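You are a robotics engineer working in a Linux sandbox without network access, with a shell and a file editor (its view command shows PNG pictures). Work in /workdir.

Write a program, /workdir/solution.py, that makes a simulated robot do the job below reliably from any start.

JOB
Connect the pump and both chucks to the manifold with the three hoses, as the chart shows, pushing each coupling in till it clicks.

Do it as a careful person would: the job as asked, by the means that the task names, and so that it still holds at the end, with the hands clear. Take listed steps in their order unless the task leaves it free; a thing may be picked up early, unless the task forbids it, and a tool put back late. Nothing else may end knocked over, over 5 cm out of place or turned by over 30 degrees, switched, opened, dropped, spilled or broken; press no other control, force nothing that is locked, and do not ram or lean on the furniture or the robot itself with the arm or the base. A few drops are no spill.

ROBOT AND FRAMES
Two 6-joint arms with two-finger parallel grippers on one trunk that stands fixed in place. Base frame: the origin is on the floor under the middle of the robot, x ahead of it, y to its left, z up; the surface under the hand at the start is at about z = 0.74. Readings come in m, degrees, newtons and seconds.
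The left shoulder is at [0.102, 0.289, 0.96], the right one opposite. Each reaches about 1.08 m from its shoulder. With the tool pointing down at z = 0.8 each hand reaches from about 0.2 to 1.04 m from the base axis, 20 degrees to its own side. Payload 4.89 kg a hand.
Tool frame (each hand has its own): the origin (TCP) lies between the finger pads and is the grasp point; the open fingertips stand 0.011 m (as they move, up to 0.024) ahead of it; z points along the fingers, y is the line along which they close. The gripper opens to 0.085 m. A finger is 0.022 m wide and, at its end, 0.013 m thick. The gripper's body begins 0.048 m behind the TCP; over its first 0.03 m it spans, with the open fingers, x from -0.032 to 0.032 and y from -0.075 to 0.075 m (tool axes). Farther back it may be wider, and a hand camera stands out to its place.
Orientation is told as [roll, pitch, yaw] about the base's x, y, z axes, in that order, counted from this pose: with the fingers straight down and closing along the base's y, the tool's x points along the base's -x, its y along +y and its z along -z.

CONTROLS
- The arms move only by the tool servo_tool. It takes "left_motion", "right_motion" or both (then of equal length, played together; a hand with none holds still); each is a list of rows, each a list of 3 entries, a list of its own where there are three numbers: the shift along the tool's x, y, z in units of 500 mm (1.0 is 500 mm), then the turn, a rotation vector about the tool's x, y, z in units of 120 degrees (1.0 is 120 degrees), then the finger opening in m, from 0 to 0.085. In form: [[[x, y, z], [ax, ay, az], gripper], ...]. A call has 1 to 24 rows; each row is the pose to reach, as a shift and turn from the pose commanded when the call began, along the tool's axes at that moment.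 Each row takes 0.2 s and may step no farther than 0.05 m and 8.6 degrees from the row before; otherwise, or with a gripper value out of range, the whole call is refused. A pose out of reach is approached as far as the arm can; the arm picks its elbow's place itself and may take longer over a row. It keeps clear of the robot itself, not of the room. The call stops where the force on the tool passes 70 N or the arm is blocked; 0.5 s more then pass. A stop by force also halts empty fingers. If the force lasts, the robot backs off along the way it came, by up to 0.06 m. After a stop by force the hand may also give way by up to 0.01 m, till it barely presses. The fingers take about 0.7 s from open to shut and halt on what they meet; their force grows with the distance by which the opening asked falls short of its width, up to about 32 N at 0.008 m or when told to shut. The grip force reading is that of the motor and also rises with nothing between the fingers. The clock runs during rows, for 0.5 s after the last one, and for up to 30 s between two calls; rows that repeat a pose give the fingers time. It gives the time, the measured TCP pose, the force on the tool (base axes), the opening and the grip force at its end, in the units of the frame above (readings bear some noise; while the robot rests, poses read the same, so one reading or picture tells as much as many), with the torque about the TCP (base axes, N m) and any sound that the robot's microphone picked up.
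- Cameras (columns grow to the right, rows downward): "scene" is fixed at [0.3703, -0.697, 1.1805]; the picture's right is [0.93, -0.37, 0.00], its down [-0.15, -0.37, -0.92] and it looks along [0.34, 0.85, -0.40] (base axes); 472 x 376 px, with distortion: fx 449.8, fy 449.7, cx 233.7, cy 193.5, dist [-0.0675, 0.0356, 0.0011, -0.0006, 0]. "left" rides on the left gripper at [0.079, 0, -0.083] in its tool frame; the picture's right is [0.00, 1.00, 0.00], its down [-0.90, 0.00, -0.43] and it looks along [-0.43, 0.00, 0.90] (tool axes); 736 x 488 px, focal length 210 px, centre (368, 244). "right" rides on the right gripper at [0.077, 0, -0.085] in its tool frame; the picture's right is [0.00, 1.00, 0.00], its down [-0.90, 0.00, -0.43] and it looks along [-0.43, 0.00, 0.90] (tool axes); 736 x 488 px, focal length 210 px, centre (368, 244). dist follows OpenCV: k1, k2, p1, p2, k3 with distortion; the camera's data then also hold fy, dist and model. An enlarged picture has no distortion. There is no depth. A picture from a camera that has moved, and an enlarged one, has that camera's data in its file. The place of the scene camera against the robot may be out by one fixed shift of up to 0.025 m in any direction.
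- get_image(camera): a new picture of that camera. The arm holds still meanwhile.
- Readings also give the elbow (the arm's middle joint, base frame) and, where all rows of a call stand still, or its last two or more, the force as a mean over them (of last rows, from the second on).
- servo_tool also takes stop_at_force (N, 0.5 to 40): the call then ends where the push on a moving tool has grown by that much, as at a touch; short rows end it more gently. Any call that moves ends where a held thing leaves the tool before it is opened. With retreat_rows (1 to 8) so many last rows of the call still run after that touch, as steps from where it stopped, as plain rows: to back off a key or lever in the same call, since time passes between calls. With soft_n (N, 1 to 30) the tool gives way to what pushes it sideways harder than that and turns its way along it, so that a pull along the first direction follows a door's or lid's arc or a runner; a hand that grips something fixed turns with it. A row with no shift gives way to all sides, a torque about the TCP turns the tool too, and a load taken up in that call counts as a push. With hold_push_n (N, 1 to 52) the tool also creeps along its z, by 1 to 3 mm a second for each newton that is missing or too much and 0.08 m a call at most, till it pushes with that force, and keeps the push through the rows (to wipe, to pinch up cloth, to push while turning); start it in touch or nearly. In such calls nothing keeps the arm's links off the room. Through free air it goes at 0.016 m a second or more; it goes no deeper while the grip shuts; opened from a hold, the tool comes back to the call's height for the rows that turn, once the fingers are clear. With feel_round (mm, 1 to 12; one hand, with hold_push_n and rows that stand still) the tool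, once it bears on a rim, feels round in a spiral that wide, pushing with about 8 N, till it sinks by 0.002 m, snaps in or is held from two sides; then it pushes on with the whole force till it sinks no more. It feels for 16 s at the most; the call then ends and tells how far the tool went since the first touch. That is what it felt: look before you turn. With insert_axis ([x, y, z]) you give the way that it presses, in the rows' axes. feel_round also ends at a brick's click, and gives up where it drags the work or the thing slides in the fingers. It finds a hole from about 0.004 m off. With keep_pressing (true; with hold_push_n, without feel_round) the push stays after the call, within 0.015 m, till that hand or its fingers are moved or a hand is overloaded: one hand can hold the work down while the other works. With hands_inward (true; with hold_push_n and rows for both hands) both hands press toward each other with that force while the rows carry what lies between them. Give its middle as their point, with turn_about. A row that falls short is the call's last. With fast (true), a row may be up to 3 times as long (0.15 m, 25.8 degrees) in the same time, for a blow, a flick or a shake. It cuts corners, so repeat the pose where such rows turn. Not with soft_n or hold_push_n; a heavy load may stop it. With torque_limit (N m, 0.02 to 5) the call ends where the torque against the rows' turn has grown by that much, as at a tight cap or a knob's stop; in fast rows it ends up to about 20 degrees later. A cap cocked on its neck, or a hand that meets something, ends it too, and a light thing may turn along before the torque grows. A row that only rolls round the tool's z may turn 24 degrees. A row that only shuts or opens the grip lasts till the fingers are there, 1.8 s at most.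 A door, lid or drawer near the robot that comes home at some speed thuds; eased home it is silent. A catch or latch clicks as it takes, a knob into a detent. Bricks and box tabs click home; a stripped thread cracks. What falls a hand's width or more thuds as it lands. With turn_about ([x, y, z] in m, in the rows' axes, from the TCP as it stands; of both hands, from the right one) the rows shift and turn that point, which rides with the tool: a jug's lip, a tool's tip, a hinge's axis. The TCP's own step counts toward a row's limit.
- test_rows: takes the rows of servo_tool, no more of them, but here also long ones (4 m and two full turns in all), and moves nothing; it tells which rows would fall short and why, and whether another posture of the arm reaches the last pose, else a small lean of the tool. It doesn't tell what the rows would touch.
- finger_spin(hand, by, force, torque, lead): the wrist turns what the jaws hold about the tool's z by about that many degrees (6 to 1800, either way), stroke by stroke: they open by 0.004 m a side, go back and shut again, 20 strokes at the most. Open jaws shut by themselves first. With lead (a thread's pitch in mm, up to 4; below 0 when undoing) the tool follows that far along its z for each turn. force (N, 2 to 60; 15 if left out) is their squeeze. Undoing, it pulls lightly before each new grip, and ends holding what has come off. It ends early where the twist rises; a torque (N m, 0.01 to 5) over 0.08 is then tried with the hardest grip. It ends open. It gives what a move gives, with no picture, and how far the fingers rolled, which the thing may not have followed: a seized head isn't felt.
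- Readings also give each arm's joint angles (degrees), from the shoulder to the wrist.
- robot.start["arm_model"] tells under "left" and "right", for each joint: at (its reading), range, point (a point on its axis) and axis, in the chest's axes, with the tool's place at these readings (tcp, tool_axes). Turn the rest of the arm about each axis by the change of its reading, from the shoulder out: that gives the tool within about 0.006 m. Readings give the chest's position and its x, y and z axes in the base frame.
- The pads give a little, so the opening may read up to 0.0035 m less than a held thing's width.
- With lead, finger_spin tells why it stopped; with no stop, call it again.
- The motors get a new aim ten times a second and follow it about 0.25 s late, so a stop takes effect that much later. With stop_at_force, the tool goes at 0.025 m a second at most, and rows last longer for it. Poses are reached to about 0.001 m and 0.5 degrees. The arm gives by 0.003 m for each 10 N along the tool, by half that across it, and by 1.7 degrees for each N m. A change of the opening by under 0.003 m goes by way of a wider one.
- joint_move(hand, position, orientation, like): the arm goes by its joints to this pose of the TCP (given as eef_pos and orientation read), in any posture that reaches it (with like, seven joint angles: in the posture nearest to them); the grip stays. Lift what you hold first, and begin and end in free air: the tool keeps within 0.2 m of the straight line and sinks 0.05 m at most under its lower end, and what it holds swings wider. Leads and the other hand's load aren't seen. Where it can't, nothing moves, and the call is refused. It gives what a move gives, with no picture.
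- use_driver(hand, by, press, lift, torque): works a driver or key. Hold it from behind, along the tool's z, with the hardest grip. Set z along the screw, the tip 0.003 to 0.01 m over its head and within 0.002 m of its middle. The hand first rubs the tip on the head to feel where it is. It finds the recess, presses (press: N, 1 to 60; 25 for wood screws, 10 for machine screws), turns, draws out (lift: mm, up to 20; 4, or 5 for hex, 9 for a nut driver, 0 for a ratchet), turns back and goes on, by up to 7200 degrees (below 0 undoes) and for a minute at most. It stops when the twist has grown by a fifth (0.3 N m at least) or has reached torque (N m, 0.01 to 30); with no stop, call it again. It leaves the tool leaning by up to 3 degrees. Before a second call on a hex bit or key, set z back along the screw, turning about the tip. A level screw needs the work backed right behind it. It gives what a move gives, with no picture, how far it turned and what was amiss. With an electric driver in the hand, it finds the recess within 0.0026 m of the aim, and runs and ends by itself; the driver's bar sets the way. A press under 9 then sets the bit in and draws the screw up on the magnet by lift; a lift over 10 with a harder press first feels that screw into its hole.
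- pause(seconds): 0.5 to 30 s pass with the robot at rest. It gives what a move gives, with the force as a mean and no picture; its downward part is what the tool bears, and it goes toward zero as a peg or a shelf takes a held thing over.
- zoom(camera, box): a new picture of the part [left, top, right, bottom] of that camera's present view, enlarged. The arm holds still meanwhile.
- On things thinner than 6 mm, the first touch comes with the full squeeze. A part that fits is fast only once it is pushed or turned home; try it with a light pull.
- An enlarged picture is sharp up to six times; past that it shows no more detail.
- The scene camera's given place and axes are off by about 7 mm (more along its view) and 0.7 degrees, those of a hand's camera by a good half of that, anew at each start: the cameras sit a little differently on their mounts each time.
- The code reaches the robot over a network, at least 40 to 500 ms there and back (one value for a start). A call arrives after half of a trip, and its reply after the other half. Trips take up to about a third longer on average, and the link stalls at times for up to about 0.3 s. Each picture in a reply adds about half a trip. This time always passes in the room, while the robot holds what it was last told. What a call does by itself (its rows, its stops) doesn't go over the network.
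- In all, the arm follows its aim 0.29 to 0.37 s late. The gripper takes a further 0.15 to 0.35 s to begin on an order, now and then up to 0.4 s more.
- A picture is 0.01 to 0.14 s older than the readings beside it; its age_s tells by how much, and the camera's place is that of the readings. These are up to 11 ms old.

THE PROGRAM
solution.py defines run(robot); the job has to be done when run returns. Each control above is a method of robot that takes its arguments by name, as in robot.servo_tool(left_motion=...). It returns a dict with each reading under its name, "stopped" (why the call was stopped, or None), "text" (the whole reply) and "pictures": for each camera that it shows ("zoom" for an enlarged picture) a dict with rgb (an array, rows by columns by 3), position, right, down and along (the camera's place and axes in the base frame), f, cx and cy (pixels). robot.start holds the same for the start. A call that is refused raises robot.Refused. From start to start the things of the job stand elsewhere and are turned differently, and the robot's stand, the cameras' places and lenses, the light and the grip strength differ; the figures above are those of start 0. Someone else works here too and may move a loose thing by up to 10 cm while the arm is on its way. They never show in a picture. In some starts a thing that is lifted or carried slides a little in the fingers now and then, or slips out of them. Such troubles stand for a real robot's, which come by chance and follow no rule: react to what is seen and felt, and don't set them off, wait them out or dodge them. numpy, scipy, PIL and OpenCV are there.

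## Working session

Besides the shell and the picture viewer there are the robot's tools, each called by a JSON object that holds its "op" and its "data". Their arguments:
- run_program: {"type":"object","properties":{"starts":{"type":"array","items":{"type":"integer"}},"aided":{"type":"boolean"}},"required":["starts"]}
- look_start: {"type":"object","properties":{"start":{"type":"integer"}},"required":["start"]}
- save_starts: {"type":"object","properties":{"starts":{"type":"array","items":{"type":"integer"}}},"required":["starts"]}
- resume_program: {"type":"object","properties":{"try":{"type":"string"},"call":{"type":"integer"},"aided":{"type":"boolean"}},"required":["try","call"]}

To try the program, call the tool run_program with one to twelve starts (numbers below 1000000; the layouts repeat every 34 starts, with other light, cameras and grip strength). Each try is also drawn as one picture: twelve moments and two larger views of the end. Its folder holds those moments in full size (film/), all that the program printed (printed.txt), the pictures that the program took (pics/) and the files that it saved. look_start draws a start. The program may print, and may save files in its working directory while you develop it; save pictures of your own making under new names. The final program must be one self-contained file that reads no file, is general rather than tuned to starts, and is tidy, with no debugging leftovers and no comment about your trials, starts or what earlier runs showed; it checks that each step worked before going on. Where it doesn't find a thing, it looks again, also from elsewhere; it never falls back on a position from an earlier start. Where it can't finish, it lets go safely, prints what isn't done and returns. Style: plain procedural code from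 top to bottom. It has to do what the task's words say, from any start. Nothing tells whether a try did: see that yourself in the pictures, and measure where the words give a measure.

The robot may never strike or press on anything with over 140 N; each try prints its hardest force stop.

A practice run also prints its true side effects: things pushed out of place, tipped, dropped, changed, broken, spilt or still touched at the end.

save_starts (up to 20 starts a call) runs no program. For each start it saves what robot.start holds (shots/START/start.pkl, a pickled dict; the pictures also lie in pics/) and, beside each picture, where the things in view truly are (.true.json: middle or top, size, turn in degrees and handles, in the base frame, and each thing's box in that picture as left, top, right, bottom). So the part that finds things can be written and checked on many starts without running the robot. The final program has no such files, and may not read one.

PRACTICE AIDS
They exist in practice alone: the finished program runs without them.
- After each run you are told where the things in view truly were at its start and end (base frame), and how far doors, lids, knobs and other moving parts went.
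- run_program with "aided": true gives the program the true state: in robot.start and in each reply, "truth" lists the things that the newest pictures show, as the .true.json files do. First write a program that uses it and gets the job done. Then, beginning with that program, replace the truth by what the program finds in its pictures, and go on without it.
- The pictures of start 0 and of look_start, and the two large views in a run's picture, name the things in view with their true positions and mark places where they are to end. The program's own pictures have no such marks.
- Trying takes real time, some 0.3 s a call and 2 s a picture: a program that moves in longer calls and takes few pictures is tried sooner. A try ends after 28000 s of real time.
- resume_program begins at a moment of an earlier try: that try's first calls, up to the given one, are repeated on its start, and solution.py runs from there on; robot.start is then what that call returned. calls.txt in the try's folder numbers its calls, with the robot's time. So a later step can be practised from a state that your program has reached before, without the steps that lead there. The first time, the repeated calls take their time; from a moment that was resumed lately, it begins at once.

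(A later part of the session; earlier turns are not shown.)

View /workdir/v/ports_032.png

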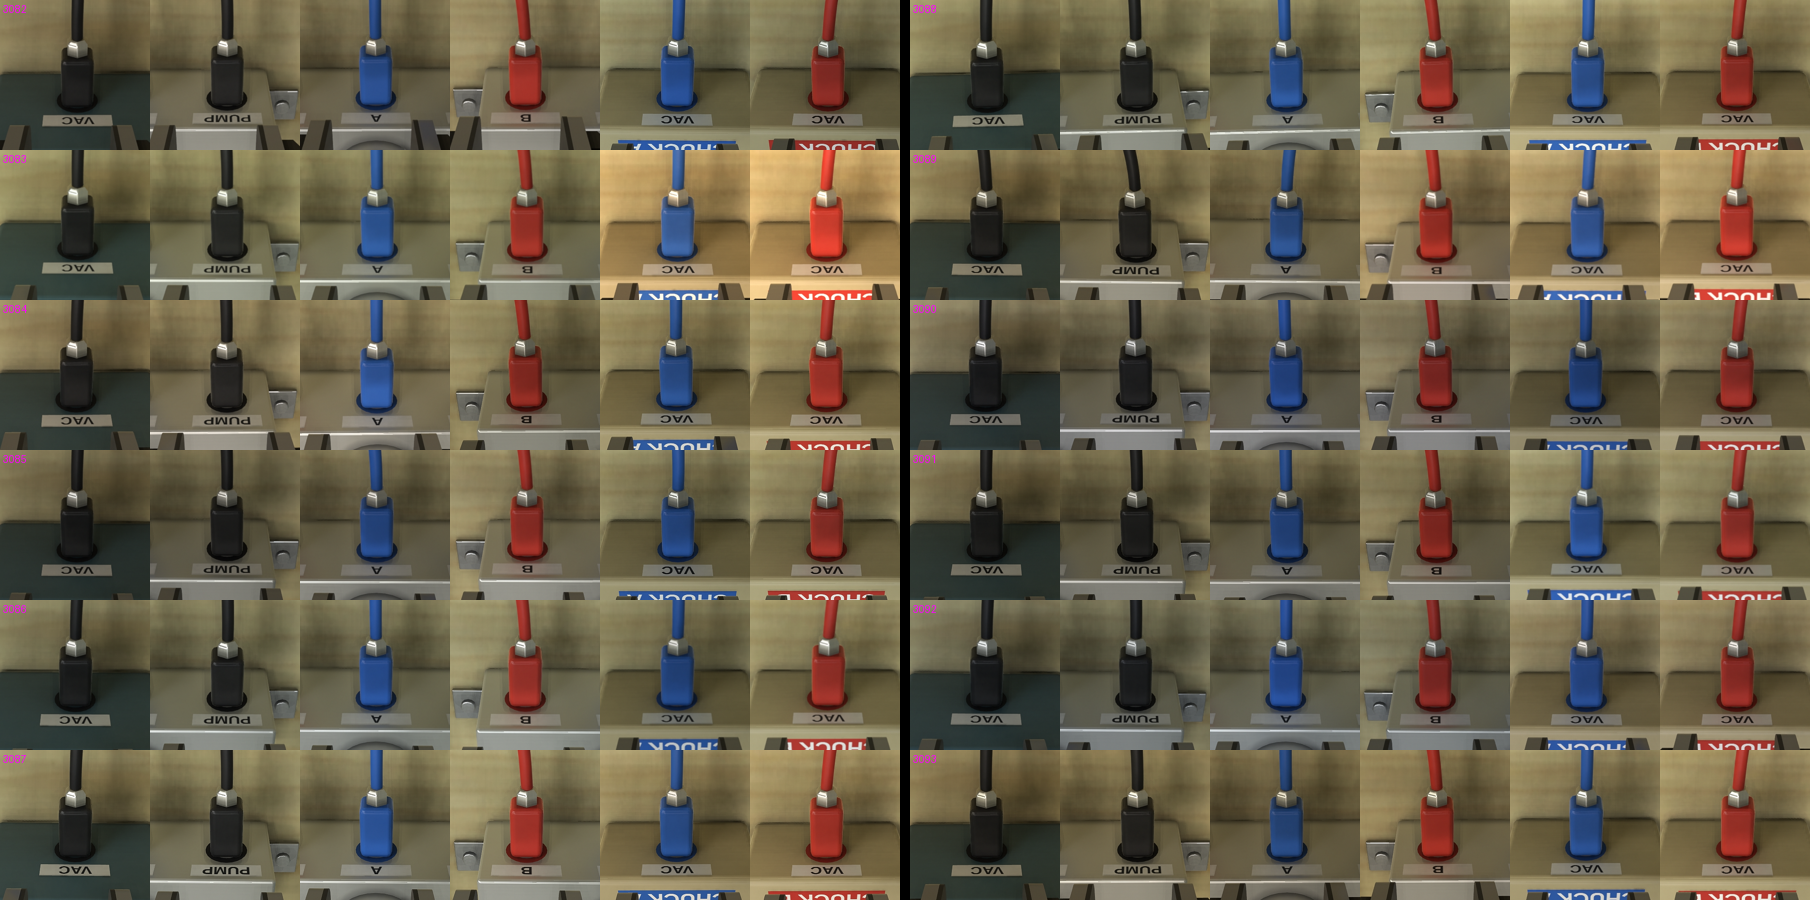

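View /workdir/v/extra_032.png

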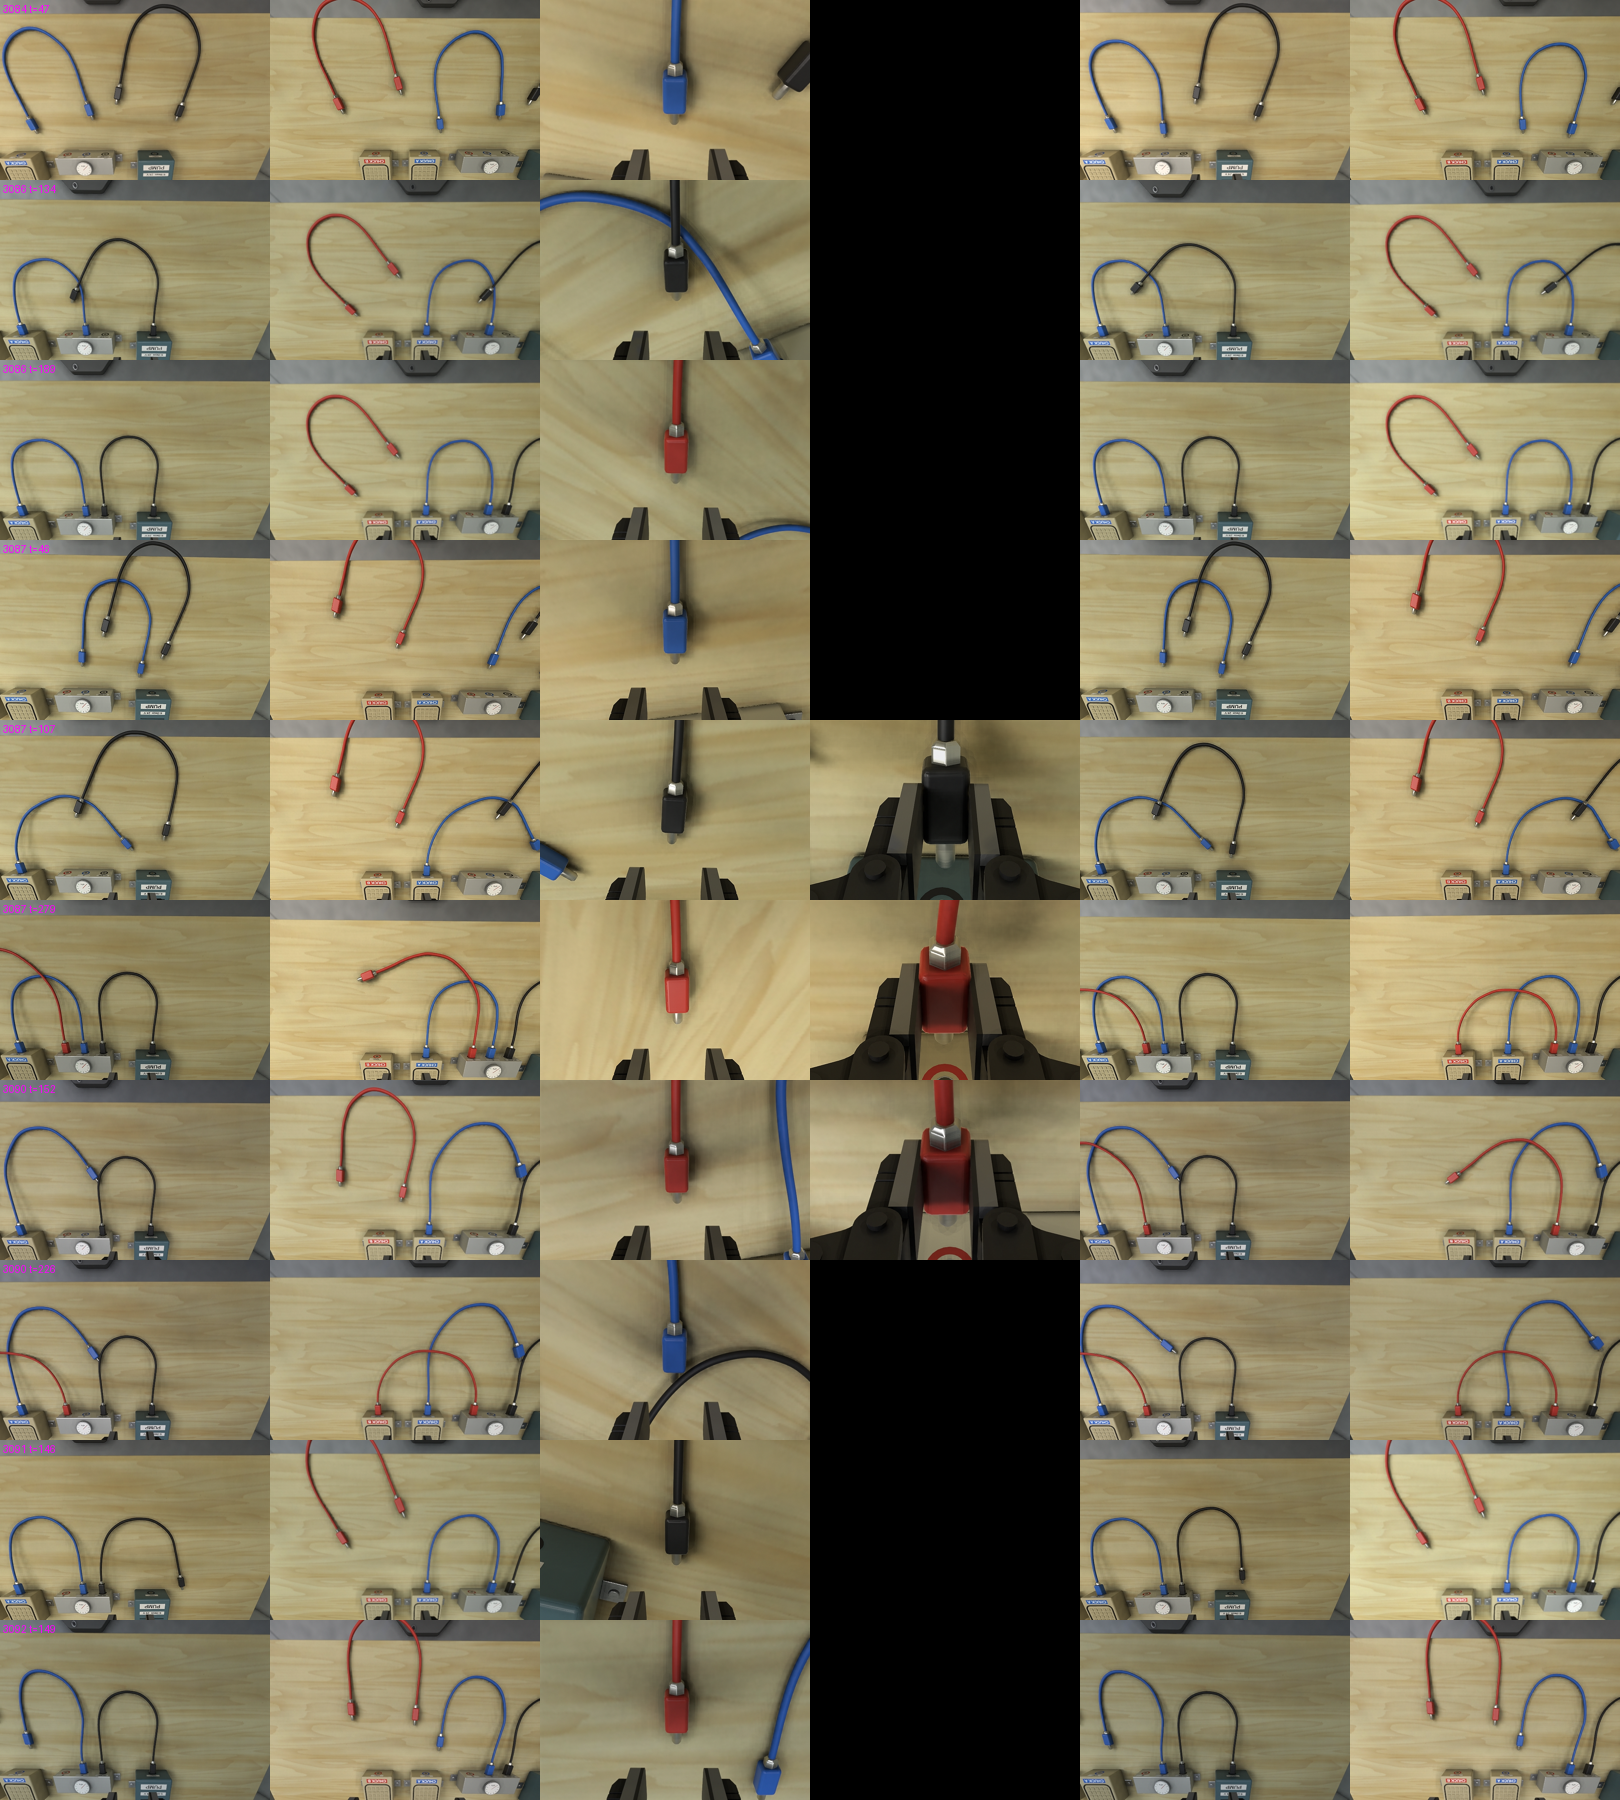

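View /workdir/v/ports_031.png

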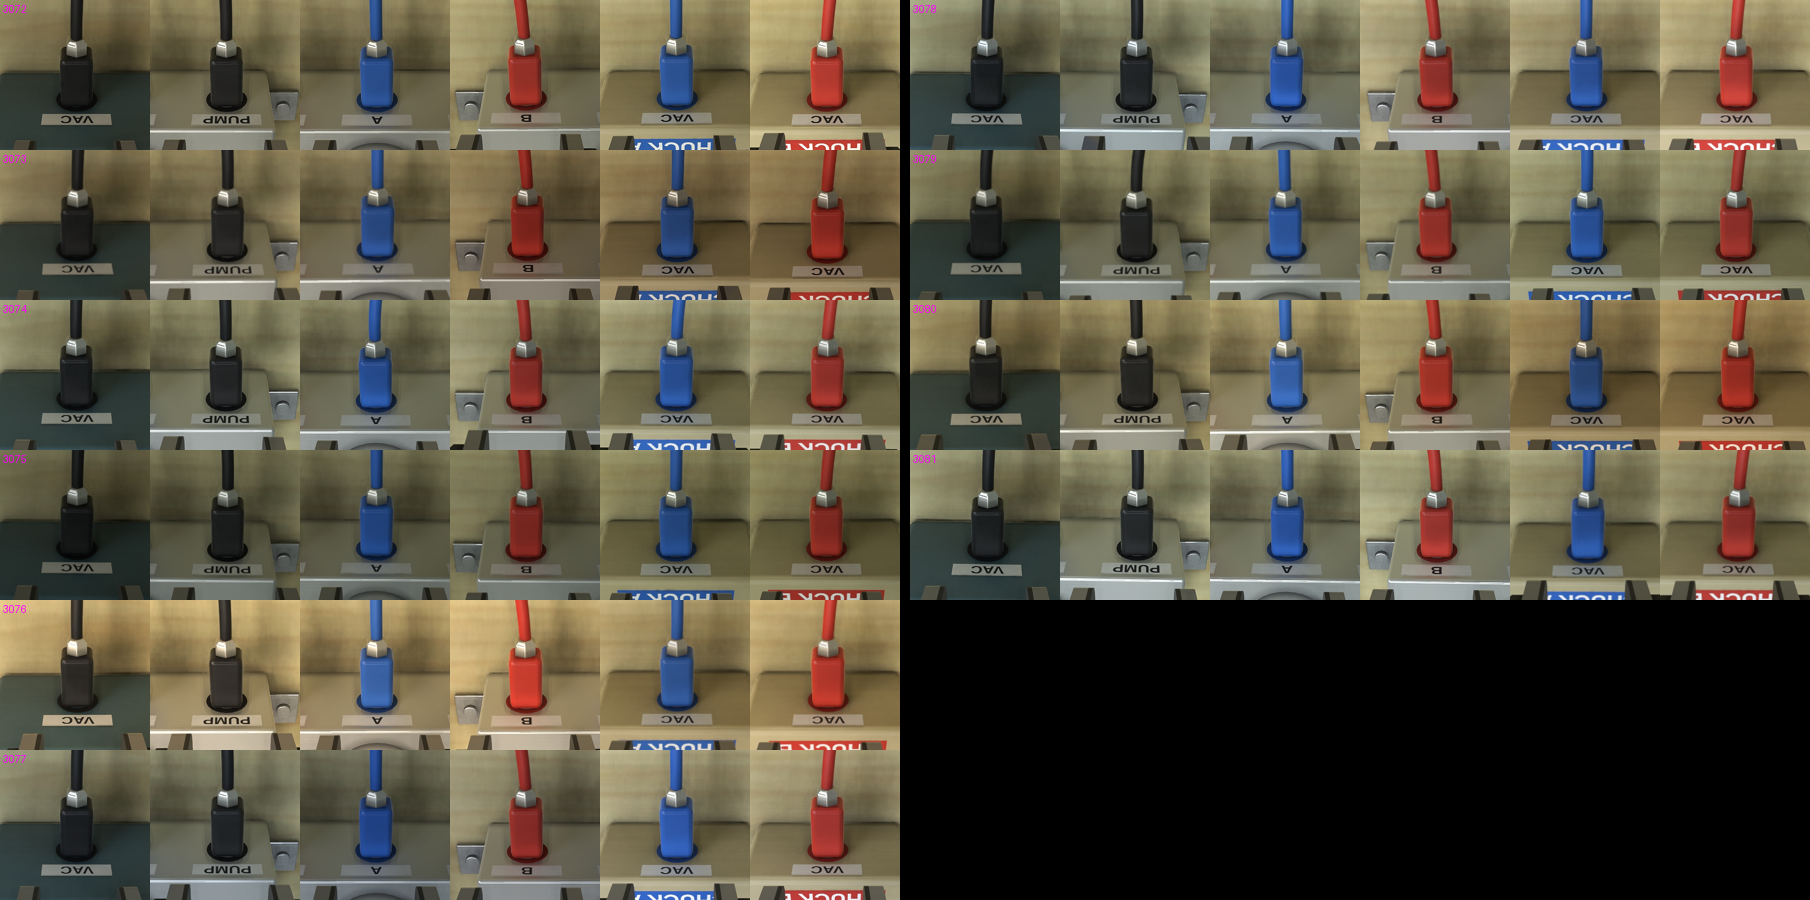

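View /workdir/v/extra_031.png

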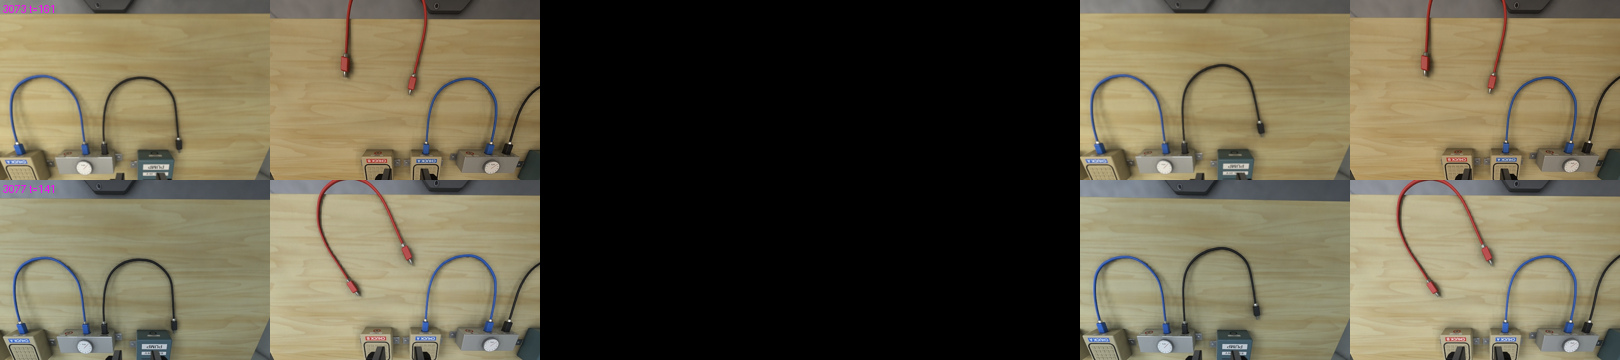

